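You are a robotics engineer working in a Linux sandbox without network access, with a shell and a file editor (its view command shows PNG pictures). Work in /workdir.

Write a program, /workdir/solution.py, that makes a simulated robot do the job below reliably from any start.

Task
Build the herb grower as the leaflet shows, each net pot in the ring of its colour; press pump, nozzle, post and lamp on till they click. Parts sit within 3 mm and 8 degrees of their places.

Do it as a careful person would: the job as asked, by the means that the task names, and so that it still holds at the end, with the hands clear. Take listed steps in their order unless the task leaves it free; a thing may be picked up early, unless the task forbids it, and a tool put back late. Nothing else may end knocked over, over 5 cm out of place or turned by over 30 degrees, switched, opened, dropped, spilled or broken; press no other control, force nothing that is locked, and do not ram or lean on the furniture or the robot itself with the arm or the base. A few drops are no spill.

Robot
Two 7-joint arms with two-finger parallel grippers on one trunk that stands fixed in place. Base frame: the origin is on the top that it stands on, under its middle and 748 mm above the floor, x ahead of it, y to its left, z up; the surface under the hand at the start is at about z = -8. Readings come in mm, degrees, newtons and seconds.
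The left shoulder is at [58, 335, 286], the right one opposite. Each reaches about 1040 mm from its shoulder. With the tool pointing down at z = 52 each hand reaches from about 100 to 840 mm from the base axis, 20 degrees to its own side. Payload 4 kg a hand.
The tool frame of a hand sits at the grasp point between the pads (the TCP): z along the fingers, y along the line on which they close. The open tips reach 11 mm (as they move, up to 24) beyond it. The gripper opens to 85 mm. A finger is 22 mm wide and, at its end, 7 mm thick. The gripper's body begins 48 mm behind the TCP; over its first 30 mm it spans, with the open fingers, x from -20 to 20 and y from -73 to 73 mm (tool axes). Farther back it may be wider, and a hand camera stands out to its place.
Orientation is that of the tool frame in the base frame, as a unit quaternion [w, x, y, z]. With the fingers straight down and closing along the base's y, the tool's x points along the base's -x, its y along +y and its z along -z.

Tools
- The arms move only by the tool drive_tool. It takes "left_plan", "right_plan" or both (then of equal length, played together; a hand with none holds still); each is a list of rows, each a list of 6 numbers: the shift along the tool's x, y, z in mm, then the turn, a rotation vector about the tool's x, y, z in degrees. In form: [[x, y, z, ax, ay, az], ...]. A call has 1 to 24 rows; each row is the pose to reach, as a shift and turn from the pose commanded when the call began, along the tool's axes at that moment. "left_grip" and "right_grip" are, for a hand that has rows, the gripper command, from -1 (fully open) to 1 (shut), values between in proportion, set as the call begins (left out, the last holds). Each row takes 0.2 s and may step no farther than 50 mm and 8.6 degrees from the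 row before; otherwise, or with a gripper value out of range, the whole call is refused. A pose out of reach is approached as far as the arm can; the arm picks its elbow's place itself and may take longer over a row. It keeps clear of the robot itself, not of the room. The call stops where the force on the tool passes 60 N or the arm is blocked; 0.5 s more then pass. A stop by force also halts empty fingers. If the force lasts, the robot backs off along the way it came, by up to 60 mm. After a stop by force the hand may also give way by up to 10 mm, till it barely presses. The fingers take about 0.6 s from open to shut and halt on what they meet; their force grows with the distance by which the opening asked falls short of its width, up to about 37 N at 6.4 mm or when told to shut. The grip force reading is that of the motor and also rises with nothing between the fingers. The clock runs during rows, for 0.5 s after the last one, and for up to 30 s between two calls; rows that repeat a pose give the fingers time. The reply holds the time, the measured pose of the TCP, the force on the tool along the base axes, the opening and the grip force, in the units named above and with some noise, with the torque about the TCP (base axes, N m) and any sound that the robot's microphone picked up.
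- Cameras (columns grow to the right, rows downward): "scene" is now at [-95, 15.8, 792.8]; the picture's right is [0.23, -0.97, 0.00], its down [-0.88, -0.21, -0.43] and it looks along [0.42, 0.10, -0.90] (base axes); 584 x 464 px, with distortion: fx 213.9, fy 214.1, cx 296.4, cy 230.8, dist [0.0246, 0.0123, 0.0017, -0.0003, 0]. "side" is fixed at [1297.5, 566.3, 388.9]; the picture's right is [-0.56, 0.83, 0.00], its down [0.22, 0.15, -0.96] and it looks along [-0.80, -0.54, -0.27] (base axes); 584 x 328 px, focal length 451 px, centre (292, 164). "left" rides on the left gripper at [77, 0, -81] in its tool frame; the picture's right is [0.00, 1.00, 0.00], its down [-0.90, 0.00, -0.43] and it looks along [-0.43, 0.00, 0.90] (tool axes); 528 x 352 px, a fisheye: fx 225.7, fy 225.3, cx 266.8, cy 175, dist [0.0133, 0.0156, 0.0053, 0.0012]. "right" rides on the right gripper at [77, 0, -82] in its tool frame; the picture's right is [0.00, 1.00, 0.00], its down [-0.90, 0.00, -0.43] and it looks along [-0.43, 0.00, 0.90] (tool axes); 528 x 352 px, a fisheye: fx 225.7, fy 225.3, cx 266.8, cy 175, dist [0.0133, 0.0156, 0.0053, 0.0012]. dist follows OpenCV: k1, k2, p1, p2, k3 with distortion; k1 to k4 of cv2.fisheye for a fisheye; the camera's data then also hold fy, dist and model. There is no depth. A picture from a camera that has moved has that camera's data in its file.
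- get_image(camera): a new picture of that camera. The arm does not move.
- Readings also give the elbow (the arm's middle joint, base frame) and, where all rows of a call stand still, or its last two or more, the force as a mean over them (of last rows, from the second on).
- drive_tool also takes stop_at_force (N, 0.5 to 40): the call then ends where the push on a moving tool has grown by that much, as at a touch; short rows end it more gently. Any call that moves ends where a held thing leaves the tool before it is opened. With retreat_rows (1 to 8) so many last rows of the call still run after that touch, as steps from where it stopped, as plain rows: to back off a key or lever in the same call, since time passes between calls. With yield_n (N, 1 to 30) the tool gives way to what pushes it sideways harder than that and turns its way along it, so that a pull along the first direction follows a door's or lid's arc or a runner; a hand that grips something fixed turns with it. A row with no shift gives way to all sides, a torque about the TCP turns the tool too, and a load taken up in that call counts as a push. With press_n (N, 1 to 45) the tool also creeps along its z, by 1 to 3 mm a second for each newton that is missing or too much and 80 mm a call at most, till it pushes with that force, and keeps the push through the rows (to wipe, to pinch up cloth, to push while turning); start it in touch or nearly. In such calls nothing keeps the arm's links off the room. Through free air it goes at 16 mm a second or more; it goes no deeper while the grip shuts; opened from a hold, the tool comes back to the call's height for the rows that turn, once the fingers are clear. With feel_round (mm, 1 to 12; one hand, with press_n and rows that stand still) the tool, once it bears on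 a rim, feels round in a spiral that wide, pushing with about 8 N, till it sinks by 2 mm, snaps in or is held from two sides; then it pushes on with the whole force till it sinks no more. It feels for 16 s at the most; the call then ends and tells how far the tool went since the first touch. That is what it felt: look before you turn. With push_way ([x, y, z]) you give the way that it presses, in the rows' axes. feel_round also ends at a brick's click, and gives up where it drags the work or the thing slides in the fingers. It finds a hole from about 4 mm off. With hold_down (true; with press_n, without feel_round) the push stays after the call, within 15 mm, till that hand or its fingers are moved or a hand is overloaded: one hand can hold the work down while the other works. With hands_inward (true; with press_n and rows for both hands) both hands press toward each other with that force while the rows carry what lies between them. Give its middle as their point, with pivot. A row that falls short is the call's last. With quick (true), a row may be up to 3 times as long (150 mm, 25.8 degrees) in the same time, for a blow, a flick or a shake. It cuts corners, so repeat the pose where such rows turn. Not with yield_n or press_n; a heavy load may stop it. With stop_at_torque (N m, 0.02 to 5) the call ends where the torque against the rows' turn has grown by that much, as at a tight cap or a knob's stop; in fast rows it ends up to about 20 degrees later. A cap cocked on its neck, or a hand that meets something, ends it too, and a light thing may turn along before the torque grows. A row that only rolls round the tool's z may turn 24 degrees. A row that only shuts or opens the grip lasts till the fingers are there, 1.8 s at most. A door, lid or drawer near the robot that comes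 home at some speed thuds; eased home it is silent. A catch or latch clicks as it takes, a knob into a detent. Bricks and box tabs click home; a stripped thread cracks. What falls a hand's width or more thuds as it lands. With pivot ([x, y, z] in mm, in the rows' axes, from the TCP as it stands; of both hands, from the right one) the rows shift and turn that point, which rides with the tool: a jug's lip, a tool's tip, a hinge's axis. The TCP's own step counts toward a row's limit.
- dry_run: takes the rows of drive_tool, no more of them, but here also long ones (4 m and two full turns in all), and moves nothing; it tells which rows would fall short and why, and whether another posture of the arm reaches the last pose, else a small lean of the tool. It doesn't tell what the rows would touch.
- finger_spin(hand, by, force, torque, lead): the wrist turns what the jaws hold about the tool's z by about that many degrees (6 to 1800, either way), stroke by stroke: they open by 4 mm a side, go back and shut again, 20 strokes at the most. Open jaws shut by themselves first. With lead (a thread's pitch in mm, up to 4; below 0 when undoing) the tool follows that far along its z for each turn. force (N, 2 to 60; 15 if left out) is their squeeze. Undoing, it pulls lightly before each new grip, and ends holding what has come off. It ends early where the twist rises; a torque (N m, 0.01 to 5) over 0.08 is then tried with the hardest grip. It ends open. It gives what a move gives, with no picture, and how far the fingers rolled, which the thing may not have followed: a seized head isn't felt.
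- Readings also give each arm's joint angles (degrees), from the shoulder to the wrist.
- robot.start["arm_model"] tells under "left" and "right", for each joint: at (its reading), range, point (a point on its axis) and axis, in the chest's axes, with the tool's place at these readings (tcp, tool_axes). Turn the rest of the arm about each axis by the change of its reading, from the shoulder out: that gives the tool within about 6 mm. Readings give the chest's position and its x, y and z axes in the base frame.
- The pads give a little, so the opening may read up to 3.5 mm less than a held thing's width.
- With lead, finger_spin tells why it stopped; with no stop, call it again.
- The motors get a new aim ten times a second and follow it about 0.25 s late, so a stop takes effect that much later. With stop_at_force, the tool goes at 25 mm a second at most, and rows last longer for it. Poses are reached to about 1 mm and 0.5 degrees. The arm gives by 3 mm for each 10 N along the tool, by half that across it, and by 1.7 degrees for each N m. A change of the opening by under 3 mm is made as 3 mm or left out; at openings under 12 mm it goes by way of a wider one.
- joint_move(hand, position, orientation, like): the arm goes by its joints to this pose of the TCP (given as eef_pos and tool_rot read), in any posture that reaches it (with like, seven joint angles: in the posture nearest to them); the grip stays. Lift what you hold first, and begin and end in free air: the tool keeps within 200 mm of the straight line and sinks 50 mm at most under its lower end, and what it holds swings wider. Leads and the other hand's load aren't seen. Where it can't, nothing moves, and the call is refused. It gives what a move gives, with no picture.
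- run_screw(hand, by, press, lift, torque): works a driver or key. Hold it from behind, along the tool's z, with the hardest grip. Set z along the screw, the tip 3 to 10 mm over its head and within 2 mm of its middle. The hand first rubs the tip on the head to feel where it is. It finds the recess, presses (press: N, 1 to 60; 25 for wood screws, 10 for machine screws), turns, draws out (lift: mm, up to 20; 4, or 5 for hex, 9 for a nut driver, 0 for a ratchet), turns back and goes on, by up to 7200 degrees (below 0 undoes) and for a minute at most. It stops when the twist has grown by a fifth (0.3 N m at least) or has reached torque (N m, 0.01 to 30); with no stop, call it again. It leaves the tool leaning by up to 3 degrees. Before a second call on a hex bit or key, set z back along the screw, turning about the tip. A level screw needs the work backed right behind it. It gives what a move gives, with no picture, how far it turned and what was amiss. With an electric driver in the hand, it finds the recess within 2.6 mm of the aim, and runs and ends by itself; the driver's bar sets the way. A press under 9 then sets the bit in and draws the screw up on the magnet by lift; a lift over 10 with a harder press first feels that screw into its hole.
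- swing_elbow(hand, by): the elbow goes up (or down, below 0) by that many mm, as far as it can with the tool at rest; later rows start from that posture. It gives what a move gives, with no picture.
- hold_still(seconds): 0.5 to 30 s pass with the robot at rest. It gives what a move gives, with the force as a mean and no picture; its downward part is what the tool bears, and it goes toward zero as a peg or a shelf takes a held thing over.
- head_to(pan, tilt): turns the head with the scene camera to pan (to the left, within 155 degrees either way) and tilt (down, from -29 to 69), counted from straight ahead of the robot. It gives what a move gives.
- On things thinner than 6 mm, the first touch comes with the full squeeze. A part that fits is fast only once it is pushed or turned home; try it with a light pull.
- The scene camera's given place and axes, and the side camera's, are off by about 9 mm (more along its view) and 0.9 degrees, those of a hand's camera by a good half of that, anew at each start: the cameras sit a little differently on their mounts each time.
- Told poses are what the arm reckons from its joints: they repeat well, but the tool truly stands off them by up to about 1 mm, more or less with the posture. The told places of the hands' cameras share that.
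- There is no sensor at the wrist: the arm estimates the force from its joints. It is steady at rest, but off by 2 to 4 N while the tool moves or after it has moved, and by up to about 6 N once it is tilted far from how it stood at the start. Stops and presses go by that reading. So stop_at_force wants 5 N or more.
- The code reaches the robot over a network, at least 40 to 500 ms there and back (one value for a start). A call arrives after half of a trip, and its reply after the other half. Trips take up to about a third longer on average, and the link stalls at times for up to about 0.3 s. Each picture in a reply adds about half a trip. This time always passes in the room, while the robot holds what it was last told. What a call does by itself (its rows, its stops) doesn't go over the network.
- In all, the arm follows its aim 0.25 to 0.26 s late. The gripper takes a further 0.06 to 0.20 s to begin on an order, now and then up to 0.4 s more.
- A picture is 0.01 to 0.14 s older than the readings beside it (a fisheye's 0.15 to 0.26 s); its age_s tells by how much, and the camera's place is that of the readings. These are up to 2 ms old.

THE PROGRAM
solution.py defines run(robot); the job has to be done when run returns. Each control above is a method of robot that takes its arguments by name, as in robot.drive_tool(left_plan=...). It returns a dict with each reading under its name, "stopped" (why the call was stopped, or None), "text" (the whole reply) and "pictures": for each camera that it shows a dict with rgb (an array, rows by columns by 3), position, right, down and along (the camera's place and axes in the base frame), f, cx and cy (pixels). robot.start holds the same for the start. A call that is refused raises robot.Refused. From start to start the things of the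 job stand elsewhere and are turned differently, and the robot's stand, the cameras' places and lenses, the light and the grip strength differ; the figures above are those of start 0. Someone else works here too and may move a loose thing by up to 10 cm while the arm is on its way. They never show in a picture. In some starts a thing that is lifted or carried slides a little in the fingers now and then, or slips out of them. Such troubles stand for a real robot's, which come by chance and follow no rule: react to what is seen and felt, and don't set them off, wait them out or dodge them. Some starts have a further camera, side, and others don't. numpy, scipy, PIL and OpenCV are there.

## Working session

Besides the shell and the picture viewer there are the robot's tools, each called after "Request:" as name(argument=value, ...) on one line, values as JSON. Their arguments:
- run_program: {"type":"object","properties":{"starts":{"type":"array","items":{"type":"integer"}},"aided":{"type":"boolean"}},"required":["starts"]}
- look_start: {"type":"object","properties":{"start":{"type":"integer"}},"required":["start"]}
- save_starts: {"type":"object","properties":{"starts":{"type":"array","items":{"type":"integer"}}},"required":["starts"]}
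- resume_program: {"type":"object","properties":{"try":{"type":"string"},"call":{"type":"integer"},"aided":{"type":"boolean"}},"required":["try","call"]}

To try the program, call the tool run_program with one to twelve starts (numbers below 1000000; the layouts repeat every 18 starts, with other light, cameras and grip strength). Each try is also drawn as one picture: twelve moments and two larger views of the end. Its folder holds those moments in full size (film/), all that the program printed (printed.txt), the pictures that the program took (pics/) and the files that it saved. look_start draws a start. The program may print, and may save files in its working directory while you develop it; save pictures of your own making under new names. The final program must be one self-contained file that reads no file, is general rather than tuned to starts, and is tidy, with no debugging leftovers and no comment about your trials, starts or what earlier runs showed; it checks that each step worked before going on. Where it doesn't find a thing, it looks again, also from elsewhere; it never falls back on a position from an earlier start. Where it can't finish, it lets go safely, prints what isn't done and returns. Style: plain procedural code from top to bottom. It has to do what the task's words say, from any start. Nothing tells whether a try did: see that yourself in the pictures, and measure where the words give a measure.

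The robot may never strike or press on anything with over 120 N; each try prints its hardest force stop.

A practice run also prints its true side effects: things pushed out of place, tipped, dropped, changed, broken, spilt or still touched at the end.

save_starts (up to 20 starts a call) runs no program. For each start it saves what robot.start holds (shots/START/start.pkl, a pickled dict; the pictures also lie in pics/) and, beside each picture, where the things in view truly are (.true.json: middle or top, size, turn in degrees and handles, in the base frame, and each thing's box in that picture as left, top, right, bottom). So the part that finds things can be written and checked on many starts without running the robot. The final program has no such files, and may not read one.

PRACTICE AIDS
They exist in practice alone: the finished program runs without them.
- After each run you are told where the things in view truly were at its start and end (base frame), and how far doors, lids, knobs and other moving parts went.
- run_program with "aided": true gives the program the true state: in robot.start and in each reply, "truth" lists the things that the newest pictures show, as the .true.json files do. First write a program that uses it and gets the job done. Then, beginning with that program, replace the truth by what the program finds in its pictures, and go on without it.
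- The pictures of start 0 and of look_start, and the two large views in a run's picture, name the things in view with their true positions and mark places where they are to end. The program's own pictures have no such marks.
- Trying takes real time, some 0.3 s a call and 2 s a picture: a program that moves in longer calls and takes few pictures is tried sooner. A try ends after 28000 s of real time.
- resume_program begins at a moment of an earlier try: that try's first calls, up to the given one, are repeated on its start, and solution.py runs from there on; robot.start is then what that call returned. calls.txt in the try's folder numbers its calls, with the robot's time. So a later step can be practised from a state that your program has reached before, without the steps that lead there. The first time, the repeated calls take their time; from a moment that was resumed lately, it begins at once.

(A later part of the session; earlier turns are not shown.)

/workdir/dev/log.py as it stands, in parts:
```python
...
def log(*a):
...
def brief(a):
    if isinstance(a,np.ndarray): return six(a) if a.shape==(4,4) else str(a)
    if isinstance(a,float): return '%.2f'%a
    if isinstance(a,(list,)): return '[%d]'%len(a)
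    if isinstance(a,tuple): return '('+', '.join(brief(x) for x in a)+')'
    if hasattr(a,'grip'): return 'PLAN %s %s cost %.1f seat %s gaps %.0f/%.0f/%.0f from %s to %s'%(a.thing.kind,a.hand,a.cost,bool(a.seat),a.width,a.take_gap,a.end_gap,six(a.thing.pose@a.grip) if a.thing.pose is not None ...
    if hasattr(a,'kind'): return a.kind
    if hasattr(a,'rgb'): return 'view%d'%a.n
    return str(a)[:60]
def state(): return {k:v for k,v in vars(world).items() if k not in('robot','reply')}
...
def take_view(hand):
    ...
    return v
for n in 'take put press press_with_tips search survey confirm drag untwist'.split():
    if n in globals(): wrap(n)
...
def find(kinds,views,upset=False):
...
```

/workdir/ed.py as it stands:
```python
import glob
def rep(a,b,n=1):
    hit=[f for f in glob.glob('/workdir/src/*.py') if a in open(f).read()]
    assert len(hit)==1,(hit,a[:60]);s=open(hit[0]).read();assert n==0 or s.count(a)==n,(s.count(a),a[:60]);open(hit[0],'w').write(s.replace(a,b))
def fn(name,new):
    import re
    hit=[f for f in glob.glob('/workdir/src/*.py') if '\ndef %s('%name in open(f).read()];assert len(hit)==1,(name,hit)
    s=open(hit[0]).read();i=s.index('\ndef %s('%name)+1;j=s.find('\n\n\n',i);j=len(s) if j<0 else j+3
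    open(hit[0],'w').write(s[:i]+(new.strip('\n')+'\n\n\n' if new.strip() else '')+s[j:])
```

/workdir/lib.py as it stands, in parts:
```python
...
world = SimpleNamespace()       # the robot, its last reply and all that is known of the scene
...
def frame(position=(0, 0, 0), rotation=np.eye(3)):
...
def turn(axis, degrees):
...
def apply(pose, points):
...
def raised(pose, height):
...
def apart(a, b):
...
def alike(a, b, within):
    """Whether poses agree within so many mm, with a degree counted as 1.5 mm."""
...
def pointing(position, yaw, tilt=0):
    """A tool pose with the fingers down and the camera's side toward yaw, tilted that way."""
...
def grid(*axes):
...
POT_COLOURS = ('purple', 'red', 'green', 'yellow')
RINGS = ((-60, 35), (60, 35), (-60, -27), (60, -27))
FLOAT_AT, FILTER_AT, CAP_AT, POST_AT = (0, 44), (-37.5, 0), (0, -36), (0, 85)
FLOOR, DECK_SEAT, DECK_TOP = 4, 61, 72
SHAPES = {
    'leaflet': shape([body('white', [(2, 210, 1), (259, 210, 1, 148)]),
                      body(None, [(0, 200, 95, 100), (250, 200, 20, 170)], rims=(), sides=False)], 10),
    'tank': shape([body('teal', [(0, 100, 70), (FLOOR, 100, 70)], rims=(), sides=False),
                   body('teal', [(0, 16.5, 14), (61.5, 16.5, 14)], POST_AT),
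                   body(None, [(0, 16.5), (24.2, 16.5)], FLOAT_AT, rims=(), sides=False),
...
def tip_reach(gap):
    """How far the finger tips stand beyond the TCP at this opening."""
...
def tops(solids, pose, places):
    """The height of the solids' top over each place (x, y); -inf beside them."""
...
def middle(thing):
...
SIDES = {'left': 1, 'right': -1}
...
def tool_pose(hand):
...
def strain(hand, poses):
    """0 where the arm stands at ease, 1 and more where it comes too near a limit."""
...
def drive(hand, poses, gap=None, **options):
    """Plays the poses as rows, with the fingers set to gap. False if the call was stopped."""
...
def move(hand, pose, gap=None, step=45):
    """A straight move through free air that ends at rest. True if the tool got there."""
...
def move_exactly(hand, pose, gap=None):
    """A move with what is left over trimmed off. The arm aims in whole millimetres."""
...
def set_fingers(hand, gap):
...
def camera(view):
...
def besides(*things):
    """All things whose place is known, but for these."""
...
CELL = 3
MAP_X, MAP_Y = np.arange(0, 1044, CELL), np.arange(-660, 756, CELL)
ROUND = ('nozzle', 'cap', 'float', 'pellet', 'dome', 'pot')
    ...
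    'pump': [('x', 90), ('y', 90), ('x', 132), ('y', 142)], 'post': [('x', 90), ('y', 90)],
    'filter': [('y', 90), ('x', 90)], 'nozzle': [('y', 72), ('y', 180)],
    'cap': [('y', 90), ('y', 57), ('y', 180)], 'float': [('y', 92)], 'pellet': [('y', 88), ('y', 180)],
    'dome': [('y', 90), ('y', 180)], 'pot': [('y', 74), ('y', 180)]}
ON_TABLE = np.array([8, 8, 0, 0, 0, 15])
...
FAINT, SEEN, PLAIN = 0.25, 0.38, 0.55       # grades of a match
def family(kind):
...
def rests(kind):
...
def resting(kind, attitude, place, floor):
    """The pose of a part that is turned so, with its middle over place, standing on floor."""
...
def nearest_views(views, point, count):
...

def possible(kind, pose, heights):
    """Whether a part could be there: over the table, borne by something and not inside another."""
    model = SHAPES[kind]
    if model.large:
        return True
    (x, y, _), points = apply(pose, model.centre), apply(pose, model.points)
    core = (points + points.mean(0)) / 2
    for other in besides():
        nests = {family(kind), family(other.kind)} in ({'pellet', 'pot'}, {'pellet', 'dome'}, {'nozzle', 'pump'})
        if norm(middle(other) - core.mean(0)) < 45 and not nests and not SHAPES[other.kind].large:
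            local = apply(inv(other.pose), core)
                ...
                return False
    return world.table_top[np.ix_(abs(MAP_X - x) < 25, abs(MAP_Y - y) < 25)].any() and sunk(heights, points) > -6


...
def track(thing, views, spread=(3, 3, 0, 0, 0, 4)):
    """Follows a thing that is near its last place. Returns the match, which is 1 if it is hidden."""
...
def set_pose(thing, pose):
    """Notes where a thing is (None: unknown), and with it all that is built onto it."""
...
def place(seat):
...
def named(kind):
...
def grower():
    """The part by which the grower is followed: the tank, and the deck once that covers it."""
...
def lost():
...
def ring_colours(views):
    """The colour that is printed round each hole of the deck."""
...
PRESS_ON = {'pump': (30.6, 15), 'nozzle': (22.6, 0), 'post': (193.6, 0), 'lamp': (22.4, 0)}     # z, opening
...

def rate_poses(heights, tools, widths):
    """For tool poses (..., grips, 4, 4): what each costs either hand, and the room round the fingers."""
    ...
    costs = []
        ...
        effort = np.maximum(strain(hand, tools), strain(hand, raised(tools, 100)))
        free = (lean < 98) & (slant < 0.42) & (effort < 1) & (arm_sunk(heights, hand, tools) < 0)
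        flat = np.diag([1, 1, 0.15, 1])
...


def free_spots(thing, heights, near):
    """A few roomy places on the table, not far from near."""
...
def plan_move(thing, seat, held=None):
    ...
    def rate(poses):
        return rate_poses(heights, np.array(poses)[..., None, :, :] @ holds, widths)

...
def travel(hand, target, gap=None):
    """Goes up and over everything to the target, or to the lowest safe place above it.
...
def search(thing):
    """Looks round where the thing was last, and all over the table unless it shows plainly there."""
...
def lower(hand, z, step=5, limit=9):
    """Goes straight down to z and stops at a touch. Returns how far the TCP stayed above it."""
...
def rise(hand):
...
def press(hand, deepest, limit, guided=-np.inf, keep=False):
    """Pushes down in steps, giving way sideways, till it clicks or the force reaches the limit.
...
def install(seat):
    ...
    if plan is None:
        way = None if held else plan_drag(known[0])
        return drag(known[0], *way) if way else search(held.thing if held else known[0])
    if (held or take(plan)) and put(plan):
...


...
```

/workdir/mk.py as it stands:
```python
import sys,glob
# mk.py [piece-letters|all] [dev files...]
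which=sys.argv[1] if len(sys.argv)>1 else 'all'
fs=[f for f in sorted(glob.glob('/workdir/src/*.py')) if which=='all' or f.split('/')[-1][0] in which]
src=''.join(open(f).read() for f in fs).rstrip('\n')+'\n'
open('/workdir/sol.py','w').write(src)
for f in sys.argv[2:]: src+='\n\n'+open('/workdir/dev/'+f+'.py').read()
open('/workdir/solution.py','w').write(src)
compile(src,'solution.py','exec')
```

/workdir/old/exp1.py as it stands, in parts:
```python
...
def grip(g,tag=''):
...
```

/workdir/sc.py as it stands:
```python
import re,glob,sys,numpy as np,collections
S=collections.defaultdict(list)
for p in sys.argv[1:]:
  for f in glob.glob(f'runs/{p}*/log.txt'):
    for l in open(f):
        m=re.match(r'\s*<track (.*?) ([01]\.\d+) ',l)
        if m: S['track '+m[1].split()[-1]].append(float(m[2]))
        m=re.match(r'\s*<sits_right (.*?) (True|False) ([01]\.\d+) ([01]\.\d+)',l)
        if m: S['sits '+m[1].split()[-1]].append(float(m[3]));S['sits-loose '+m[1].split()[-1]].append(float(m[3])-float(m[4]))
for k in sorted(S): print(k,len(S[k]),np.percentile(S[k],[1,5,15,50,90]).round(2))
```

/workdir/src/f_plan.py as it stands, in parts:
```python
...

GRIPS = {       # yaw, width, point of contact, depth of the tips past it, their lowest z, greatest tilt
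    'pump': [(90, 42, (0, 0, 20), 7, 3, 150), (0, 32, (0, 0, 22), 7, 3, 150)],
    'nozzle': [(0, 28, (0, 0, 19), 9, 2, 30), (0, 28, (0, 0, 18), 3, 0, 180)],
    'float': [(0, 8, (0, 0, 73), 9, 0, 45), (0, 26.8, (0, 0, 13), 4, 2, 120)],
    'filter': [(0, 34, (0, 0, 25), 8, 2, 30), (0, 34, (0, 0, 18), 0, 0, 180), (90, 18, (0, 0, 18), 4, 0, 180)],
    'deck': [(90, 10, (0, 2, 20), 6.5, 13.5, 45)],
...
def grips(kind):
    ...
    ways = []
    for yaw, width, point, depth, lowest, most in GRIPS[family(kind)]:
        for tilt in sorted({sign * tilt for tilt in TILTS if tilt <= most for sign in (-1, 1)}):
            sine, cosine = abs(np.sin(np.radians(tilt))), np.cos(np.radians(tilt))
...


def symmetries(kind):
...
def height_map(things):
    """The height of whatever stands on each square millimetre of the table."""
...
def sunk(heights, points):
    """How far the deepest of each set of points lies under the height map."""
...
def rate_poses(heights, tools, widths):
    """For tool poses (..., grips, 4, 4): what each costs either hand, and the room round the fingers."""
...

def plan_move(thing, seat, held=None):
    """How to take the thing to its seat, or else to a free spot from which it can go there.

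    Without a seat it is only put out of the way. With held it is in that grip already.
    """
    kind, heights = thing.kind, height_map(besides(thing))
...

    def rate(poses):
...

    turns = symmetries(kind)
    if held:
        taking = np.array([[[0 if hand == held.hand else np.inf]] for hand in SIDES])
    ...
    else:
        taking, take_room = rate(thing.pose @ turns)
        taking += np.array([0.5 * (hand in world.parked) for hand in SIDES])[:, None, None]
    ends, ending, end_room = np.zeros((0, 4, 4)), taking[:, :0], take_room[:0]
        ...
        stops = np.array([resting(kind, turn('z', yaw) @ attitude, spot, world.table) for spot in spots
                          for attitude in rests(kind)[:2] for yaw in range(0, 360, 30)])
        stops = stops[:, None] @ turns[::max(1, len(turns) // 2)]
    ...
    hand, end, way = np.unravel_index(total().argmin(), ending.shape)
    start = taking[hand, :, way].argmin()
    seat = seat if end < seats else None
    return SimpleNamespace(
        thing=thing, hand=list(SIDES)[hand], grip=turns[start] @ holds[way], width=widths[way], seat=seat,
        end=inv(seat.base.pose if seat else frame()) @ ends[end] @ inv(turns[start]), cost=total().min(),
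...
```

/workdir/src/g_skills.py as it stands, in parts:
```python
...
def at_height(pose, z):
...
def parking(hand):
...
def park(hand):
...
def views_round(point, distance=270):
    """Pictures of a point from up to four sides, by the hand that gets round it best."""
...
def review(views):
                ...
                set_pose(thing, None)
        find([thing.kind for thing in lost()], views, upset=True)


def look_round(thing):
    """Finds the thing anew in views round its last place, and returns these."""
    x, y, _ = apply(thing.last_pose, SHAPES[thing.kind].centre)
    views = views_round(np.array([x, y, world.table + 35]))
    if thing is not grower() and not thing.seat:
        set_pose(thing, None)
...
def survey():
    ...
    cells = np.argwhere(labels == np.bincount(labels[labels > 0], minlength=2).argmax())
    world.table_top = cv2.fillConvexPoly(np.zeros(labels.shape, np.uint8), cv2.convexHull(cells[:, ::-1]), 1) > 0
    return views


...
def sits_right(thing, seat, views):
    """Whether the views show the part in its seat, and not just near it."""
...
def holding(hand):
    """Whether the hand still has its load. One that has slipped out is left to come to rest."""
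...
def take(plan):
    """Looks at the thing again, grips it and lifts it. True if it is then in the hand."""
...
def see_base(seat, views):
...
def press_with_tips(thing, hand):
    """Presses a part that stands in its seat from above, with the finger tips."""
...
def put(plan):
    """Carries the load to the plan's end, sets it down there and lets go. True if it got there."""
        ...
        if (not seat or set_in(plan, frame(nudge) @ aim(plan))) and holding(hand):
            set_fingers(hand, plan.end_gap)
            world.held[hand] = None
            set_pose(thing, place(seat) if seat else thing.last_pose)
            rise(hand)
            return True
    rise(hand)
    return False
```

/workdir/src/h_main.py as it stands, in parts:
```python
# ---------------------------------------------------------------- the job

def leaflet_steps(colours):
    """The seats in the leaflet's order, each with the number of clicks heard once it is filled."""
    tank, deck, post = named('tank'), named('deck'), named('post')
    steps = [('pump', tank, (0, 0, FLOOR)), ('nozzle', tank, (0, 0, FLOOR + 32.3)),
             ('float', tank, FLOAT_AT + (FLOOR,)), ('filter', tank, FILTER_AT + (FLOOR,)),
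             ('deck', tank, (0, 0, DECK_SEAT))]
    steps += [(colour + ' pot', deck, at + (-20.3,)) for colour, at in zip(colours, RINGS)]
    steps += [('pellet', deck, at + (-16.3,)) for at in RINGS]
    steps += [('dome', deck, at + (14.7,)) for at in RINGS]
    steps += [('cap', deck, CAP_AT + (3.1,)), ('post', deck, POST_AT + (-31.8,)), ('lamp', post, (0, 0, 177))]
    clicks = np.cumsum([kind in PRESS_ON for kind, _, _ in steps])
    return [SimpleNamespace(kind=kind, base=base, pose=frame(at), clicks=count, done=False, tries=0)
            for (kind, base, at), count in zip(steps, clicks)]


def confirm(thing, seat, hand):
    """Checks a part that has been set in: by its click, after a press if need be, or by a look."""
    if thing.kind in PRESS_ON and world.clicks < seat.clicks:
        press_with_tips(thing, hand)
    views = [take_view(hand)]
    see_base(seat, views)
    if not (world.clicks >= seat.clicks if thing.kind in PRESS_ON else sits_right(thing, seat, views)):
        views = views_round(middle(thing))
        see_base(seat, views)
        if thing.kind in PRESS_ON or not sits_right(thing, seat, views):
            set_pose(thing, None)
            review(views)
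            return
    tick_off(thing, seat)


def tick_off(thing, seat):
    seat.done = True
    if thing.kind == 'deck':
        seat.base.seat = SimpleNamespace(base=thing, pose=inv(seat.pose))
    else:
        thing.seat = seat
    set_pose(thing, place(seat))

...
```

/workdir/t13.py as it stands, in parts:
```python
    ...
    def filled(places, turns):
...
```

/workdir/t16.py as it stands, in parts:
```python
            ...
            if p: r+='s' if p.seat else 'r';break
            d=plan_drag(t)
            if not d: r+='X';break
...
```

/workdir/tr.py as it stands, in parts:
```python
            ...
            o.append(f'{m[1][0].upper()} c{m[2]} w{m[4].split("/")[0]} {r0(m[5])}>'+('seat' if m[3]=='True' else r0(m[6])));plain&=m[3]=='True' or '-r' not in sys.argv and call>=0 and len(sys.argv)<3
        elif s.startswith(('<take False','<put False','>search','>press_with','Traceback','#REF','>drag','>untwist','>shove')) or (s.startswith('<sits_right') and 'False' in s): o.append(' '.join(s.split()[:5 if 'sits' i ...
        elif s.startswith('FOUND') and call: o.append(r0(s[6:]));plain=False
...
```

```bash
cd /workdir && python - <<'E'
from ed import *
s=open('src/f_plan.py').read();i=s.index('GRIPS = {');j=s.index('TILTS =')
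s=s[:i]+'''GRIPS = {       # yaw, width, point of contact, depth of the tips past it, their lowest z, range of tilts
    'pump': [(90, 42, (0, 0, 20), 7, 3, 0, 150), (0, 32, (0, 0, 22), 7, 3, 0, 90),
             (90, 42, (0, 0, 15), 0, -9, 60, 180), (0, 32, (0, 0, 15), 0, -9, 60, 180)],
    'nozzle': [(0, 28, (0, 0, 19), 9, 2, 0, 30), (0, 28, (0, 0, 18), 3, 0, 0, 180),
               (0, 18.2, (0, 0, 3), 4, -20, 105, 180)],
    'float': [(0, 8, (0, 0, 73), 9, 0, 0, 45), (0, 26.8, (0, 0, 13), 4, 2, 0, 120),
              (0, 6.4, (0, 0, 37), 5, 0, 60, 120)],
    'filter': [(0, 34, (0, 0, 25), 8, 2, 0, 30), (0, 34, (0, 0, 18), 0, 0, 0, 180),
               (90, 18, (0, 0, 18), 2, 0, 0, 180)],
    'deck': [(90, 10, (0, 2, 20), 6.5, 13.5, 0, 45)],
    'pot': [(0, 34.6, (0, 0, 39), 3.3, 35.7, 0, 15), (0, 41, (0, 0, 33), 8, 0, 0, 180),
            (0, 26.4, (0, 0, 7), 4, -20, 105, 180)],
    'pellet': [(0, 22.6, (0, 0, 46), 5, 40, 0, 30), (0, 22.6, (0, 0, 32), 2, 0, 0, 180)],
    'dome': [(0, 42, (0, 0, 13), 7, 3, 0, 180)],
    'cap': [(0, 34, (0, 0, 14), 4.5, 9.5, 0, 22), (0, 34, (0, 0, 14), 3, 0, 0, 180),
            (0, 34, (0, 0, 10), 2.5, -20, 150, 150)],
    'post': [(0, 20, (0, 0, 163), 12, 0, 0, 8), (90, 26, (0, 0, 163), 12, 0, 0, 8),
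             (90, 26, (0, 0, 115), 5, 0, 0, 105), (0, 20, (0, 0, 115), 6, 0, 0, 105),
             (90, 26, (0, 0, 135), -1, 0, 0, 75)],
    'lamp': [(90, 24.8, (0, -3, 14), 8, 4, 0, 45)]}
'''+s[j:]
open('src/f_plan.py','w').write(s)
rep("depth, lowest, most in GRIPS","depth, lowest, least, most in GRIPS")
rep("if tilt <= most for","if least <= tilt <= most for")
rep('''def plan_move(thing, seat, held=None):
    """How to take the thing to its seat, or else to a free spot from which it can go there.

    Without a seat it is only put out of the way. With held it is in that grip already.
''','''def plan_move(thing, seat, held=None, drags=()):
    """How to take the thing to its seat, or else to a free spot from which it can go there.

    Without a seat it is only put out of the way. With held it is in that grip already.
    With drags it is first dragged in the best of these ways.
''')
rep("""        taking, take_room = rate(thing.pose @ turns)
""","""        poses = [frame(drag.shift) @ thing.pose for drag in drags] or [thing.pose]
        taking, take_room = rate(np.concatenate([pose @ turns for pose in poses]))
        taking += np.repeat([drag.cost for drag in drags] or [0], len(turns))[:, None]
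""")
rep("""    turns = symmetries(kind)
""","""    turns = symmetries(kind)[::3 if drags and family(kind) in ROUND else 1]
""")
rep("for attitude in rests(kind)[:2] for yaw in range(0, 360, 30)])","for attitude in rests(kind) if attitude[2, 2] > -0.2 for yaw in range(0, 360, 30)])")
rep("""    start = taking[hand, :, way].argmin()
""","""    start = taking[hand, :, way].argmin()
    if drags:
        return drags[start // len(turns)]
""")
fn('plan_drag','''
def plan_drag(thing, seat):
    """How to pull a thing that no grip can reach into the open, with the finger tips on its top."""
    model, heights = SHAPES[thing.kind], height_map(besides(thing))
    points, centre = apply(thing.pose, model.points), middle(thing)
    places = centre[:2] + grid(*2 * [np.linspace(-0.3, 0.3, 5) * model.radius])
    spots = np.c_[places, tops(model.solids, thing.pose, places)]
    spot = spots[(spots[:, 2] - 0.15 * norm(places - centre[:2], axis=1)).argmax()]
    tools = np.array([raised(pointing(spot, yaw, tilt) @ frame((0, 0, -tip_reach(0))), 4 * abs(tilt) / 30)
                      for yaw, tilt in grid(range(0, 360, 15), (0, -15, 15, -30, 30))])
    shifts = [turn('z', yaw)[:3, 0] * length for yaw, length in grid(range(0, 360, 20), (18, 35, 60))]
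    costs, _ = rate_poses(heights, np.array([tools] + [frame(shift) @ tools for shift in shifts]), [-5] * len(tools))
    room = ndimage.distance_transform_edt(heights < points[:, 2].min() + 5).clip(0, 25)
    drags = []
    for shift, cost in zip(shifts, np.moveaxis(costs[:, :1] + costs[:, 1:], 1, 0)):
        path = np.linspace(0, shift, 7)[:, None]
        rubbing = (sunk(heights, (points + path)[..., None, :]) > 1.5).mean(1)
        falls = sunk(heights, centre[None] + shift) < points[:, 2].min() - centre[2] - 25
        if np.isfinite(cost.min()) and rubbing.max() <= rubbing[0] + 0.03 and on_table(centre + 1.5 * shift) and not falls:
            hand, tool = np.unravel_index(cost.argmin(), cost.shape)
            crowding = sunk(-room, (points + shift)[:, None] * (1, 1, 0)).mean()
            drags.append(SimpleNamespace(thing=thing, hand=list(SIDES)[hand], touch=tools[tool], shift=shift,
                                         cost=cost.min() + 0.05 * norm(shift) + 0.5 * crowding + 50 * rubbing.mean()))
    return drags and (plan_move(thing, seat, drags=drags) or min(drags, key=lambda drag: drag.cost))
''')
rep("""    (x, y, _), points = apply(pose, model.centre), apply(pose, model.points)
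""","""    points = apply(pose, model.points)
""")
rep("    return world.table_top[np.ix_(abs(MAP_X - x) < 25, abs(MAP_Y - y) < 25)].any() and sunk","    return on_table(core.mean(0), 25) and sunk")
rep("def possible(kind","""def on_table(point, slack=CELL):
    return world.table_top[np.ix_(abs(MAP_X - point[0]) < slack, abs(MAP_Y - point[1]) < slack)].any()


def possible(kind""")
fn('drag','''
def drag(plan):
    """Sets the shut finger tips lightly on the thing and draws it along."""
    hand, touch = plan.hand, plan.touch
    world.failures[hand].append(touch)
    if travel(hand, raised(touch, 40), 0) and move_exactly(hand, raised(touch, 15)):
        if lower(hand, touch[2, 3] - 8, 2.5, 6) < 12:
            press(hand, touch[2, 3] - 10, 5, keep=True)
            move(hand, frame(plan.shift) @ tool_pose(hand), step=4)
            drive(hand, 2 * [raised(tool_pose(hand), 15)])
    rise(hand)
    search(plan.thing)
''')
rep("""        way = None if held else plan_drag(known[0])
        return drag(known[0], *way) if way else""","""        way = None if held else plan_drag(known[0], seat)
        return drag(way) if way else""")
s=open('t16.py').read().replace('plan_drag(t)','plan_drag(t,seat)').replace('d[2]','d.shift');open('t16.py','w').write(s)
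E
(python t16.py 30 pump nozzle float  > v/o1.txt 2>&1 &  python t16.py 30 filter pot cap post lamp > v/o2.txt 2>&1; wait); cat v/o1.txt v/o2.txt
```

```text
pump {'table': '0s 0s 1dr 1r 1r 1r 1r 2dr 2r 2r 2r 2r 2r 2r 3dr 3r 3r 3r 3r 3r 3r 4dr 4dr 4r 4r 4r 4r 4r', 'tank': '0r 4r'} 91s
nozzle {'tank': '0r 0r 0s 0s 1dr 1dr 1r 1r 1r 2dddd', 'table': '0s 0s 0s 0s 0s 0s 1dr 1r 1r 1r 1r 1r 2dddd 2dddd 2dddd 2dddd 2dddd 2dddd 2dddd 2dddd'} 249s
float {'table': '0s 0s 0s 0s 0s 0s 0s 0s 0s 0s 0s 0s 0s 0s 0s 0s 0s 1r 1r 1r 1r 1r 1r 1r 1r 1r 1r 1r', 'tank': '0s 0s'} 37s
filter {'table': '0r 0s 0s 0s 0s 0s 0s 1r 1r 1r 1r 1r 1r 1r 1r 1r 1r 2r 2r 2r 2r 2r 2r 2r 2r 2r', 'tank': '1dr 2dr 2dr 2dr'} 79s
pot {'deck': '0s 0s 2r 2r 2r 2r', 'table': '0r 0s 0s 0s 0s 0s 0s 1dr 1dr 1ds 1r 1r 1r 1r 1r 2r 2r 2r 2r 2r 2r 2r 2r 2r'} 62s
cap {'table': '0s 0s 0s 0s 0s 0s 0s 1r 1r 1r 1r 1r 1r 1r 1r 1r 1s 2r 2r 2r 2r 2s 3r 3r 3r 3r 3r 3r', 'deck': '1r 3r'} 50s
post {'table': '0s 0s 0s 0s 0s 0s 0s 0s 0s 0s 0s 0s 0s 0s 0s 0s 1dr 1r 1r 1r 1r 1r 1r 1r 2r 2r 2r', 'deck': '0s 0s 0s'} 37s
lamp {'table': '0r 0r 0s 0s 0s 0s 0s 0s 0s 0s 0s 0s 0s 0s 0s 0s 0s 0s 0s 0s 0s 0s 0s 0s 0s 0s 0s 0s 0s 0s'} 23s
```

```bash
cd /workdir && grep -c "track leaflet 0.[0-3]" runs/01[46]*/log.txt | tr '\n' ' ' && python - <<'E'
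from ed import *
rep("'nozzle': [('y', 72), ('y', 180)]","'nozzle': [('y', 72), ('y', 90), ('y', 180)]")
rep("'pot': [('y', 74), ('y', 180)]}","'pot': [('y', 74), ('y', 180)], 'lamp': [('x', 90), ('x', 172)]}")
rep("def rate_poses(heights, tools, widths):","def rate_poses(heights, tools, widths, steepest=0.42):")
rep("(slant < 0.42)","(slant < steepest)")
rep("@ holds, widths)","@ holds, widths, 0.8 if SHAPES[kind].large else 0.42)")
rep("""        find([thing.kind for thing in lost()], views, upset=True)
""","""        find([thing.kind for thing in lost()], views, upset=True)
""")
fn('review','''
def exposed(thing):
    """Whether a part that is built in just rests in its seat, with nothing put over it."""
    stack = [seat for seat in world.steps if seat.done and seat.base is grower()
             and np.array_equal(seat.pose[:2, 3], thing.seat.pose[:2, 3])]
    return thing.kind not in PRESS_ON and bool(stack) and stack[-1] is thing.seat


def review(views):
    """Brings the places of all things up to date with the views, and looks for lost ones."""
    for large in (True, False):
        for thing in besides():
            centre = middle(thing) if thing.pose is not None else None
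            if centre is None or SHAPES[thing.kind].large != large or (thing.seat and not exposed(thing)):
                continue
            near = [view for view in nearest_views(views, centre, 5) if norm(camera(view)[:3, 3] - centre) < 450]
            if len(near) > 1 and not (sits_right(thing, thing.seat, near) if thing.seat else track(thing, near) > SEEN):
                if thing.seat:
                    thing.seat.done, thing.seat = False, None
                set_pose(thing, None)
        find([thing.kind for thing in lost() if SHAPES[thing.kind].large == large], views, upset=True)
        named('leaflet').pose = named('leaflet').last_pose      # it stays in the way, seen or not
''')
rep("""            set_fingers(hand, plan.end_gap)
            world.held[hand] = None
            set_pose(thing, place(seat) if seat else thing.last_pose)
            rise(hand)
            return True
    rise(hand)
    return False
""","""            set_fingers(hand, plan.end_gap)
            world.held[hand] = None
            set_pose(thing, place(seat) if seat else plan.end)
            rise(hand)
            return True
    rise(hand)
    look_round(grower())
    return False
""")
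open('src/h_main.py','w').write('''# ---------------------------------------------------------------- the job

PARTS = (['tank', 'deck', 'lamp', 'leaflet', 'post', 'pump', 'filter', 'nozzle', 'cap']
         + [colour + ' pot' for colour in POT_COLOURS] + ['float'] + 4 * ['pellet'] + 4 * ['dome'])
MOST_TRIES = 16


def leaflet_steps():
    """The seats in the leaflet's order, each with the number of clicks heard once it is filled."""
    tank, deck, post = named('tank'), named('deck'), named('post')
    steps = [('pump', tank, (0, 0, FLOOR)), ('nozzle', tank, (0, 0, FLOOR + 32.3)),
             ('float', tank, FLOAT_AT + (FLOOR,)), ('filter', tank, FILTER_AT + (FLOOR,)),
             ('deck', tank, (0, 0, DECK_SEAT))]
    steps += [(kind, deck, at + (z,)) for kind, z in (('pot', -20.3), ('pellet', -16.3), ('dome', 14.7)) for at in RINGS]
    steps += [('cap', deck, CAP_AT + (3.1,)), ('post', deck, POST_AT + (-31.8,)), ('lamp', post, (0, 0, 177))]
    clicks = np.cumsum([kind in PRESS_ON for kind, _, _ in steps])
    return [SimpleNamespace(kind=kind, base=base, pose=frame(at), clicks=count, done=False, tries=0)
            for (kind, base, at), count in zip(steps, clicks)]


def inspect(seat):
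    """Looks over all that is built before the next stage. Before the pots it reads the rings."""
    views = search(grower())
    if seat.kind == 'pot' and grower().pose is not None:
        for step, colour in zip([step for step in world.steps if step.kind == 'pot'], ring_colours(views)):
            step.kind = colour + ' pot'


def confirm(thing, seat, hand):
    """Checks a part that has been set in: by its click, after a press if need be, or by a look."""
    if thing.kind in PRESS_ON and world.clicks < seat.clicks:
        press_with_tips(thing, hand)
    views = [take_view(hand)]
    see_base(seat, views)
    if not (world.clicks >= seat.clicks if thing.kind in PRESS_ON else sits_right(thing, seat, views)):
        views = views_round(middle(thing))
        see_base(seat, views)
        if thing.kind in PRESS_ON or not sits_right(thing, seat, views):
            set_pose(thing, None)
            review(views)
            return
    tick_off(thing, seat)


def tick_off(thing, seat):
    seat.done = True
    if thing.kind == 'deck':
        seat.base.seat = SimpleNamespace(base=thing, pose=inv(seat.pose))
    else:
        thing.seat = seat
    set_pose(thing, place(seat))


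def in_seat(thing, seat):
    """Whether a part that was found anew has come to rest in this seat."""
    return (world.clicks >= seat.clicks and apart(thing.pose, place(seat)) < 3
            and alike(thing.pose @ symmetries(thing.kind), place(seat), 12).any())


def install(seat):
    """One try at filling the seat. It may end with the part only put down for a better grip."""
    held = next((world.held[hand] for hand in SIDES if holding(hand)), None)
    loose = [thing for thing in world.things if thing.kind == seat.kind and not thing.seat]
    known = [thing for thing in loose if thing.pose is not None]
    if grower().pose is None or not (held or known):
        return search(grower() if grower().pose is None else loose[0])
    for step in [step for step in world.steps if step.kind == seat.kind and not step.done]:
        for thing in known:
            if in_seat(thing, step):
                return tick_off(thing, step)
    known = [thing for thing in known if middle(thing)[2] > world.table + DECK_SEAT] or known
    if held:
        held.misses += 1
        plans = [plan_move(held.thing, seat if held.thing.kind == seat.kind and held.misses < 3 else None, held)]
    else:
        plans = [plan_move(thing, seat) for thing in known]
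    plan = min(filter(None, plans), key=lambda plan: plan.cost, default=None)
    if plan is None:
        way = None if held else plan_drag(known[0], seat)
        return drag(way) if way else set_down(held.hand) if held else search(known[0])
    if not ((held or take(plan)) and put(plan)):
        if plan.thing.pose is None and not holding(plan.hand):
            search(plan.thing)
    elif plan.seat:
        confirm(plan.thing, seat, plan.hand)
    elif plan.end[2, 2] < 0.9:      # laid on its side, it may have rolled
        search(plan.thing)


def build():
    """Works through the steps till all are done or one has failed too often."""
    for _ in range(3):
        if any(named(kind).pose is None for kind in ('tank', 'deck', 'leaflet')):
            survey()
    while named('leaflet').pose is not None:
        seat = next((seat for seat in world.steps if not seat.done), None)
        if seat is None or seat.tries >= MOST_TRIES:
            return
        seat.tries += 1
        with suppress(world.robot.Refused):
            if seat.kind == 'pot' or (seat.kind in ('deck', 'post') and seat.tries == 1):
                inspect(seat)
            else:
                install(seat)


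def run(robot):
    vars(world).update(
        robot=robot, reply=robot.start, clicks=0, parked={'right'}, chance=np.random.default_rng(0),
        table=-5.0, table_top=np.ones((len(MAP_X), len(MAP_Y)), bool),
        mount={hand: frame() for hand in SIDES}, casts={hand: [] for hand in SIDES},
        held={hand: None for hand in SIDES}, failures={hand: [] for hand in SIDES},
        things=[SimpleNamespace(kind=kind, pose=None, seat=None, mark=0, missed=False, last_pose=frame((550, 100, 0)))
                for kind in PARTS])
    world.steps = leaflet_steps()
    build()
    for hand in SIDES:
        if holding(hand):
            set_down(hand)
        park(hand)
    left = [seat.kind for seat in world.steps if not seat.done]
    print('Not done: ' + ', '.join(left) if left else 'The herb grower is built.')
''')
rep("""        look_round(thing)


def survey():
    \"\"\"Finds the table and the parts, and how the hand cameras really sit. Returns the views.\"\"\"""","""        views = look_round(thing)
    return views


def survey():
    \"\"\"Finds the table and the parts, and how the hand cameras really sit.\"\"\"""")
rep(""", 1) > 0
    return views
""",""", 1) > 0
""")
open('src/g_skills.py','a').write('''def set_down(hand):
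    """Lets go of the load just as it hangs, low over a free part of the table."""
    held = world.held[hand]
    thing, pose = held.thing, tool_pose(hand) @ held.pose
    ends = [resting(thing.kind, turn('z', yaw) @ frame(rotation=pose[:3, :3]), spot, world.table) @ inv(held.pose)
            for spot in free_spots(thing, height_map(besides()), parking(hand)[:3, 3]) for yaw in range(0, 360, 30)]
    end = min(ends, key=lambda end: strain(hand, end), default=at_height(tool_pose(hand), world.table))
    travel(hand, raised(end, 40))
    lower(hand, end[2, 3] - 3, 5, 6)
    holding(hand)
    set_fingers(hand, held.width + 20)
    world.held[hand] = None
    rise(hand)


''')
s=open('dev/log.py').read()
s=s.replace("drag untwist'","drag untwist set_down'").replace("    if hasattr(a,'kind'): return a.kind\n","    if hasattr(a,'kind'): return a.kind\n    if hasattr(a,'shift'): return 'DRAG %s %s'%(a.hand,a.shift)\n")
open('dev/log.py','w').write(s)
s=open('tr.py').read().replace("'>shove'","'>set_down'");open('tr.py','w').write(s)
E
tail -32 src/g_skills.py | head -20; python t16.py 12 nozzle lamp
```

```text
runs/014_start1/log.txt:0 runs/014_start12/log.txt:0 runs/014_start2/log.txt:0 runs/014_start3/log.txt:0 runs/014_start5/log.txt:0 runs/014_start8/log.txt:0 runs/016_start10/log.txt:0 runs/016_start12/log.txt:4 runs/016_start4/log.txt:0 runs/016_start7/log.txt:0 runs/016_start8/log.txt:0 runs/016_start9/log.txt:0             move(hand, raised(aim(plan), rim + 8), step=20)
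        if not sight(plan, [first] if peeks else []):
            return False
        if not seat:
            move(hand, raised(aim(plan), rim + 4))
            lower(hand, aim(plan)[2, 3] - 2.5, 2.5, 6)
        if (not seat or set_in(plan, frame(nudge) @ aim(plan))) and holding(hand):
            set_fingers(hand, plan.end_gap)
            world.held[hand] = None
            set_pose(thing, place(seat) if seat else plan.end)
            rise(hand)
            return True
    rise(hand)
    look_round(grower())
    return False


def set_down(hand):
    """Lets go of the load just as it hangs, low over a free part of the table."""
    held = world.held[hand]
nozzle {'table': '0s 0s 1dr 1r 1r 2dr 2r 3dr 3r 3r 3r', 'tank': '3r'} 39s
lamp {'table': '0r 0r 0s 0s 0s 1r 2dddd 2dddd 2dddd 2dddd 2dddd 2dddd'} 117s
```

```bash
cd /workdir && python - <<'E'
from ed import *
rep("(0, -3, 14), 8, 4, 0, 45)]}","(0, -3, 14), 8, 4, 0, 45), (90, 24.8, (0, -3, 12), 3, -9, 120, 180)]}")
E
python t16.py 6 lamp; python mk.py all log && python -m pyflakes sol.py 2>&1 | head
```

```text
lamp {'table': '0r 0s 0s 2r 2r 2r'} 7s
python3.13: No module named pyflakes
```

Request:
run_program(starts=[25,28,29,31,32,35])

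```text
start 25: the program ran to its end; ended at 4897 s after 1942 calls; force stops 0; side effects: none; picture: runs/017_start25/film.png
truly, at the start (base frame, mm): herb grower tank middle [462.0, 36.0, 27.0], turned 100.0 degrees; filter block middle [557.0, 361.0, 9.0], turned -155.0 degrees; level float middle [432.0, 296.0, 33.0], turned -168.0 degrees; planting deck middle [275.0, 387.0, 6.0], turned -91.0 degrees; green net pot middle [524.0, 487.0, 15.0], turned 6.0 degrees; peat pellet middle [587.0, 80.0, 18.0], turned -171.0 degrees; seedling dome middle [538.0, 282.0, 8.0], turned 94.0 degrees; yellow net pot middle [537.0, 422.0, 15.0], turned 12.0 degrees; peat pellet middle [471.0, 305.0, 18.0], turned -168.0 degrees; seedling dome middle [496.0, 197.0, 8.0], turned 177.0 degrees; purple net pot middle [584.0, -118.0, 15.0], turned 38.0 degrees; peat pellet middle [639.0, -90.0, 18.0], turned 13.0 degrees; seedling dome middle [491.0, -111.0, 8.0], turned 102.0 degrees; red net pot middle [583.0, 217.0, 15.0], turned 144.0 degrees; peat pellet middle [602.0, 31.0, 18.0], turned 112.0 degrees; seedling dome middle [417.0, 196.0, 8.0], turned -174.0 degrees
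truly, at the end (base frame, mm): herb grower tank middle [464.0, 38.0, 27.0], turned 101.0 degrees; filter block middle [485.0, 3.0, 13.0], turned 101.0 degrees; level float middle [435.0, 32.0, 37.0], turned -127.0 degrees; planting deck middle [478.0, 41.0, 67.0], turned -79.0 degrees; green net pot middle [441.0, 94.0, 56.0], turned 113.0 degrees; peat pellet middle [503.0, 106.0, 63.0], turned -138.0 degrees; seedling dome middle [525.0, -10.0, 84.0], turned 149.0 degrees; yellow net pot middle [463.0, -23.0, 56.0], turned 138.0 degrees; peat pellet middle [525.0, -11.0, 63.0], turned 153.0 degrees; seedling dome middle [454.0, -24.0, 87.0], turned -37.0 degrees; purple net pot middle [503.0, 106.0, 56.0], turned 78.0 degrees; peat pellet middle [462.0, -23.0, 64.0], turned -45.0 degrees; seedling dome middle [441.0, 95.0, 84.0], turned -176.0 degrees; red net pot middle [525.0, -11.0, 56.0], turned -85.0 degrees; peat pellet middle [442.0, 95.0, 63.0], turned 95.0 degrees; seedling dome middle [503.0, 107.0, 84.0], turned 75.0 degrees
Not done: green pot, red pot, purple pot, pellet, pellet, pellet, dome, dome, dome, dome, cap, post, lamp

start 28: the program ran to its end; ended at 849 s after 513 calls; force stops 0; side effects: none; picture: runs/017_start28/film.png
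truly, at the start (base frame, mm): herb grower tank middle [468.0, 31.0, 31.0], turned 106.0 degrees; filter block middle [610.0, 359.0, 13.0], turned 180.0 degrees; level float middle [474.0, 291.0, 37.0], turned -170.0 degrees; planting deck middle [335.0, 381.0, 10.0], turned 90.0 degrees; green net pot middle [590.0, 479.0, 19.0], turned 15.0 degrees; peat pellet middle [643.0, -49.0, 22.0], turned 162.0 degrees; seedling dome middle [565.0, 297.0, 12.0], turned 100.0 degrees; yellow net pot middle [585.0, 412.0, 19.0], turned 10.0 degrees; peat pellet middle [514.0, 298.0, 22.0], turned -170.0 degrees; seedling dome middle [534.0, 194.0, 12.0], turned -168.0 degrees; purple net pot middle [599.0, -136.0, 19.0], turned 2.0 degrees; peat pellet middle [611.0, 17.0, 22.0], turned -84.0 degrees; seedling dome middle [516.0, -118.0, 12.0], turned 100.0 degrees; red net pot middle [615.0, 237.0, 19.0], turned 15.0 degrees; peat pellet middle [674.0, -127.0, 22.0], turned -146.0 degrees; seedling dome middle [459.0, 186.0, 12.0], turned -169.0 degrees
truly, at the end (base frame, mm): herb grower tank middle [469.0, 30.0, 31.0], turned 106.0 degrees; filter block middle [493.0, -2.0, 17.0], turned 106.0 degrees; level float middle [440.0, 21.0, 41.0], turned 155.0 degrees; planting deck middle [483.0, 33.0, 71.0], turned 106.0 degrees; green net pot middle [526.0, -17.0, 60.0], turned 33.0 degrees; peat pellet middle [493.0, 99.0, 67.0], turned -156.0 degrees; seedling dome middle [494.0, 99.0, 88.0], turned -156.0 degrees; yellow net pot middle [493.0, 99.0, 60.0], turned 2.0 degrees; peat pellet middle [432.0, 81.0, 67.0], turned -49.0 degrees; seedling dome middle [526.0, -18.0, 88.0], turned -77.0 degrees; purple net pot middle [467.0, -33.0, 60.0], turned 18.0 degrees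; peat pellet middle [466.0, -33.0, 67.0], turned -63.0 degrees; seedling dome middle [467.0, -33.0, 88.0], turned 160.0 degrees; red net pot middle [432.0, 81.0, 60.0], turned 28.0 degrees; peat pellet middle [526.0, -17.0, 67.0], turned -76.0 degrees; seedling dome middle [433.0, 81.0, 88.0], turned 125.0 degrees
The herb grower is built.

start 29: the program ran to its end; ended at 1388 s after 627 calls; force stops 0; side effects: none; picture: runs/017_start29/film.png
truly, at the start (base frame, mm): herb grower tank middle [431.0, 16.0, 33.0], turned 99.0 degrees; filter block middle [599.0, 336.0, 15.0], turned 180.0 degrees; level float middle [460.0, 277.0, 39.0], turned -175.0 degrees; planting deck middle [307.0, 350.0, 13.0], turned -4.0 degrees; green net pot middle [583.0, 476.0, 21.0], turned 1.0 degrees; peat pellet middle [597.0, -61.0, 25.0], turned -12.0 degrees; seedling dome middle [559.0, 262.0, 15.0], turned 96.0 degrees; yellow net pot middle [591.0, 391.0, 21.0], turned 4.0 degrees; peat pellet middle [500.0, 281.0, 25.0], turned -175.0 degrees; seedling dome middle [524.0, 178.0, 15.0], turned -147.0 degrees; purple net pot middle [557.0, -132.0, 21.0], turned 6.0 degrees; peat pellet middle [613.0, 1.0, 25.0], turned -138.0 degrees; seedling dome middle [469.0, -134.0, 15.0], turned 95.0 degrees; red net pot middle [595.0, 205.0, 21.0], turned 4.0 degrees; peat pellet middle [610.0, -115.0, 25.0], turned 87.0 degrees; seedling dome middle [433.0, 176.0, 15.0], turned -180.0 degrees
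truly, at the end (base frame, mm): herb grower tank middle [433.0, 15.0, 33.0], turned 99.0 degrees; filter block middle [453.0, -19.0, 19.0], turned -81.0 degrees; level float middle [402.0, 10.0, 43.0], turned -58.0 degrees; planting deck middle [447.0, 17.0, 74.0], turned 99.0 degrees; green net pot middle [485.0, -38.0, 62.0], turned -11.0 degrees; peat pellet middle [464.0, 81.0, 70.0], turned 127.0 degrees; seedling dome middle [464.0, 81.0, 91.0], turned 101.0 degrees; yellow net pot middle [465.0, 80.0, 62.0], turned -92.0 degrees; peat pellet middle [423.0, -48.0, 70.0], turned -147.0 degrees; seedling dome middle [485.0, -38.0, 91.0], turned -174.0 degrees; purple net pot middle [423.0, -47.0, 62.0], turned 31.0 degrees; peat pellet middle [403.0, 70.0, 70.0], turned -144.0 degrees; seedling dome middle [403.0, 70.0, 91.0], turned 138.0 degrees; red net pot middle [403.0, 70.0, 62.0], turned 62.0 degrees; peat pellet middle [484.0, -38.0, 70.0], turned -117.0 degrees; seedling dome middle [423.0, -47.0, 91.0], turned 15.0 degrees
Not done: post, lamp

start 31: the program ran to its end; ended at 1064 s after 531 calls; force stops 0; side effects: none; picture: runs/017_start31/film.png
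truly, at the start (base frame, mm): herb grower tank middle [400.0, -74.0, 28.0], turned 75.0 degrees; filter block middle [642.0, 69.0, 10.0], turned 107.0 degrees; level float middle [512.0, 163.0, 34.0], turned 168.0 degrees; planting deck middle [367.0, 294.0, 7.0], turned 13.0 degrees; green net pot middle [687.0, 306.0, 16.0], turned 8.0 degrees; peat pellet middle [567.0, -115.0, 19.0], turned 134.0 degrees; seedling dome middle [599.0, 135.0, 9.0], turned 78.0 degrees; yellow net pot middle [670.0, 231.0, 16.0], turned -10.0 degrees; peat pellet middle [658.0, 172.0, 19.0], turned 88.0 degrees; seedling dome middle [524.0, 69.0, 9.0], turned 168.0 degrees; purple net pot middle [478.0, -265.0, 16.0], turned -30.0 degrees; peat pellet middle [545.0, -173.0, 19.0], turned 79.0 degrees; seedling dome middle [400.0, -232.0, 9.0], turned 78.0 degrees; red net pot middle [584.0, 67.0, 16.0], turned -12.0 degrees; peat pellet middle [540.0, -273.0, 19.0], turned -45.0 degrees; seedling dome middle [434.0, 80.0, 9.0], turned 164.0 degrees
truly, at the end (base frame, mm): herb grower tank middle [401.0, -74.0, 28.0], turned 75.0 degrees; filter block middle [405.0, -114.0, 14.0], turned 75.0 degrees; level float middle [372.0, -66.0, 38.0], turned 91.0 degrees; planting deck middle [415.0, -77.0, 68.0], turned 75.0 degrees; green net pot middle [426.0, -143.0, 57.0], turned -65.0 degrees; peat pellet middle [397.0, -10.0, 64.0], turned -68.0 degrees; seedling dome middle [426.0, -143.0, 85.0], turned -72.0 degrees; yellow net pot middle [457.0, -27.0, 57.0], turned -23.0 degrees; peat pellet middle [366.0, -126.0, 64.0], turned 86.0 degrees; seedling dome middle [366.0, -125.0, 85.0], turned 156.0 degrees; purple net pot middle [366.0, -126.0, 57.0], turned 122.0 degrees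; peat pellet middle [426.0, -142.0, 64.0], turned -166.0 degrees; seedling dome middle [457.0, -27.0, 85.0], turned 77.0 degrees; red net pot middle [397.0, -10.0, 57.0], turned 30.0 degrees; peat pellet middle [457.0, -26.0, 64.0], turned 120.0 degrees; seedling dome middle [397.0, -9.0, 85.0], turned 144.0 degrees
The herb grower is built.

start 32: the program ran to its end; ended at 65 s after 37 calls; force stops 0; side effects: none; picture: runs/017_start32/film.png
truly, at the start (base frame, mm): herb grower tank middle [488.0, 102.0, 26.0], turned 55.0 degrees; filter block middle [792.0, 182.0, 8.0], turned -128.0 degrees; level float middle [744.0, 213.0, 32.0], turned 144.0 degrees; planting deck middle [565.0, 493.0, 5.0], turned 121.0 degrees; green net pot middle [899.0, 340.0, 14.0], turned -43.0 degrees; peat pellet middle [585.0, -22.0, 17.0], turned -35.0 degrees; seedling dome middle [799.0, 245.0, 7.0], turned 54.0 degrees; yellow net pot middle [835.0, 304.0, 14.0], turned -36.0 degrees; peat pellet middle [710.0, 278.0, 17.0], turned 151.0 degrees; seedling dome middle [647.0, 191.0, 7.0], turned 152.0 degrees; purple net pot middle [468.0, -129.0, 14.0], turned -132.0 degrees; peat pellet middle [658.0, 13.0, 17.0], turned 41.0 degrees; seedling dome middle [428.0, -40.0, 7.0], turned 55.0 degrees; red net pot middle [716.0, 158.0, 14.0], turned -32.0 degrees; peat pellet middle [550.0, -105.0, 17.0], turned 43.0 degrees; seedling dome middle [581.0, 231.0, 7.0], turned -150.0 degrees
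truly, at the end (base frame, mm): herb grower tank middle [488.0, 102.0, 26.0], turned 55.0 degrees; filter block middle [792.0, 182.0, 8.0], turned -128.0 degrees; level float middle [744.0, 213.0, 32.0], turned 144.0 degrees; planting deck middle [565.0, 493.0, 5.0], turned 121.0 degrees; green net pot middle [899.0, 340.0, 14.0], turned -43.0 degrees; peat pellet middle [585.0, -22.0, 17.0], turned -35.0 degrees; seedling dome middle [799.0, 245.0, 7.0], turned 54.0 degrees; yellow net pot middle [835.0, 304.0, 14.0], turned -36.0 degrees; peat pellet middle [710.0, 278.0, 17.0], turned 151.0 degrees; seedling dome middle [647.0, 191.0, 7.0], turned 152.0 degrees; purple net pot middle [468.0, -129.0, 14.0], turned -132.0 degrees; peat pellet middle [658.0, 13.0, 17.0], turned 41.0 degrees; seedling dome middle [428.0, -40.0, 7.0], turned 55.0 degrees; red net pot middle [716.0, 158.0, 14.0], turned -32.0 degrees; peat pellet middle [550.0, -105.0, 17.0], turned 43.0 degrees; seedling dome middle [581.0, 231.0, 7.0], turned -150.0 degrees
~^^^^^^^^^^^^^^^^^^^
  File "solution.py", line 814, in find
    candidates = [c for c in sorted(candidates, key=lambda c: -c[0]) if possible(kind, c[1], heights)]
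                             ~~~~~~^^^^^^^^^^^^^^^^^^^^^^^^^^^^^^^^^
  File "solution.py", line 814, in <lambda>
    candidates = [c for c in sorted(candidates, key=lambda c: -c[0]) if possible(kind, c[1], heights)]
                                                              ^^^^^
TypeError: bad operand type for unary -: 'NoneType'

start 35: the program ran to its end; ended at 81 s after 38 calls; force stops 0; side effects: none; picture: runs/017_start35/film.png
truly, at the start (base frame, mm): herb grower tank middle [459.0, -92.0, 27.0], turned 78.0 degrees; filter block middle [657.0, 75.0, 9.0], turned 21.0 degrees; level float middle [476.0, 188.0, 33.0], turned 152.0 degrees; planting deck middle [268.0, 328.0, 6.0], turned -179.0 degrees; green net pot middle [672.0, 302.0, 15.0], turned -14.0 degrees; peat pellet middle [586.0, -97.0, 18.0], turned 172.0 degrees; seedling dome middle [629.0, 153.0, 8.0], turned 79.0 degrees; yellow net pot middle [669.0, 218.0, 15.0], turned 5.0 degrees; peat pellet middle [548.0, 184.0, 18.0], turned 161.0 degrees; seedling dome middle [537.0, 61.0, 8.0], turned 172.0 degrees; purple net pot middle [511.0, -275.0, 15.0], turned -20.0 degrees; peat pellet middle [582.0, -194.0, 18.0], turned 20.0 degrees; seedling dome middle [435.0, -247.0, 8.0], turned 82.0 degrees; red net pot middle [598.0, 63.0, 15.0], turned -8.0 degrees; peat pellet middle [573.0, -284.0, 18.0], turned -60.0 degrees; seedling dome middle [451.0, 59.0, 8.0], turned 176.0 degrees
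truly, at the end (base frame, mm): herb grower tank middle [459.0, -92.0, 27.0], turned 78.0 degrees; filter block middle [657.0, 75.0, 9.0], turned 21.0 degrees; level float middle [476.0, 188.0, 33.0], turned 152.0 degrees; planting deck middle [268.0, 328.0, 6.0], turned -179.0 degrees; green net pot middle [672.0, 302.0, 15.0], turned -14.0 degrees; peat pellet middle [586.0, -97.0, 18.0], turned 172.0 degrees; seedling dome middle [629.0, 153.0, 8.0], turned 79.0 degrees; yellow net pot middle [669.0, 218.0, 15.0], turned 5.0 degrees; peat pellet middle [548.0, 184.0, 18.0], turned 161.0 degrees; seedling dome middle [537.0, 61.0, 8.0], turned 172.0 degrees; purple net pot middle [511.0, -275.0, 15.0], turned -20.0 degrees; peat pellet middle [582.0, -194.0, 18.0], turned 20.0 degrees; seedling dome middle [435.0, -247.0, 8.0], turned 82.0 degrees; red net pot middle [598.0, 63.0, 15.0], turned -8.0 degrees; peat pellet middle [573.0, -284.0, 18.0], turned -60.0 degrees; seedling dome middle [451.0, 59.0, 8.0], turned 176.0 degrees
~^^^^^^^^^^^^^^^^^^^
  File "solution.py", line 814, in find
    candidates = [c for c in sorted(candidates, key=lambda c: -c[0]) if possible(kind, c[1], heights)]
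                             ~~~~~~^^^^^^^^^^^^^^^^^^^^^^^^^^^^^^^^^
  File "solution.py", line 814, in <lambda>
    candidates = [c for c in sorted(candidates, key=lambda c: -c[0]) if possible(kind, c[1], heights)]
                                                              ^^^^^
TypeError: bad operand type for unary -: 'NoneType'
```

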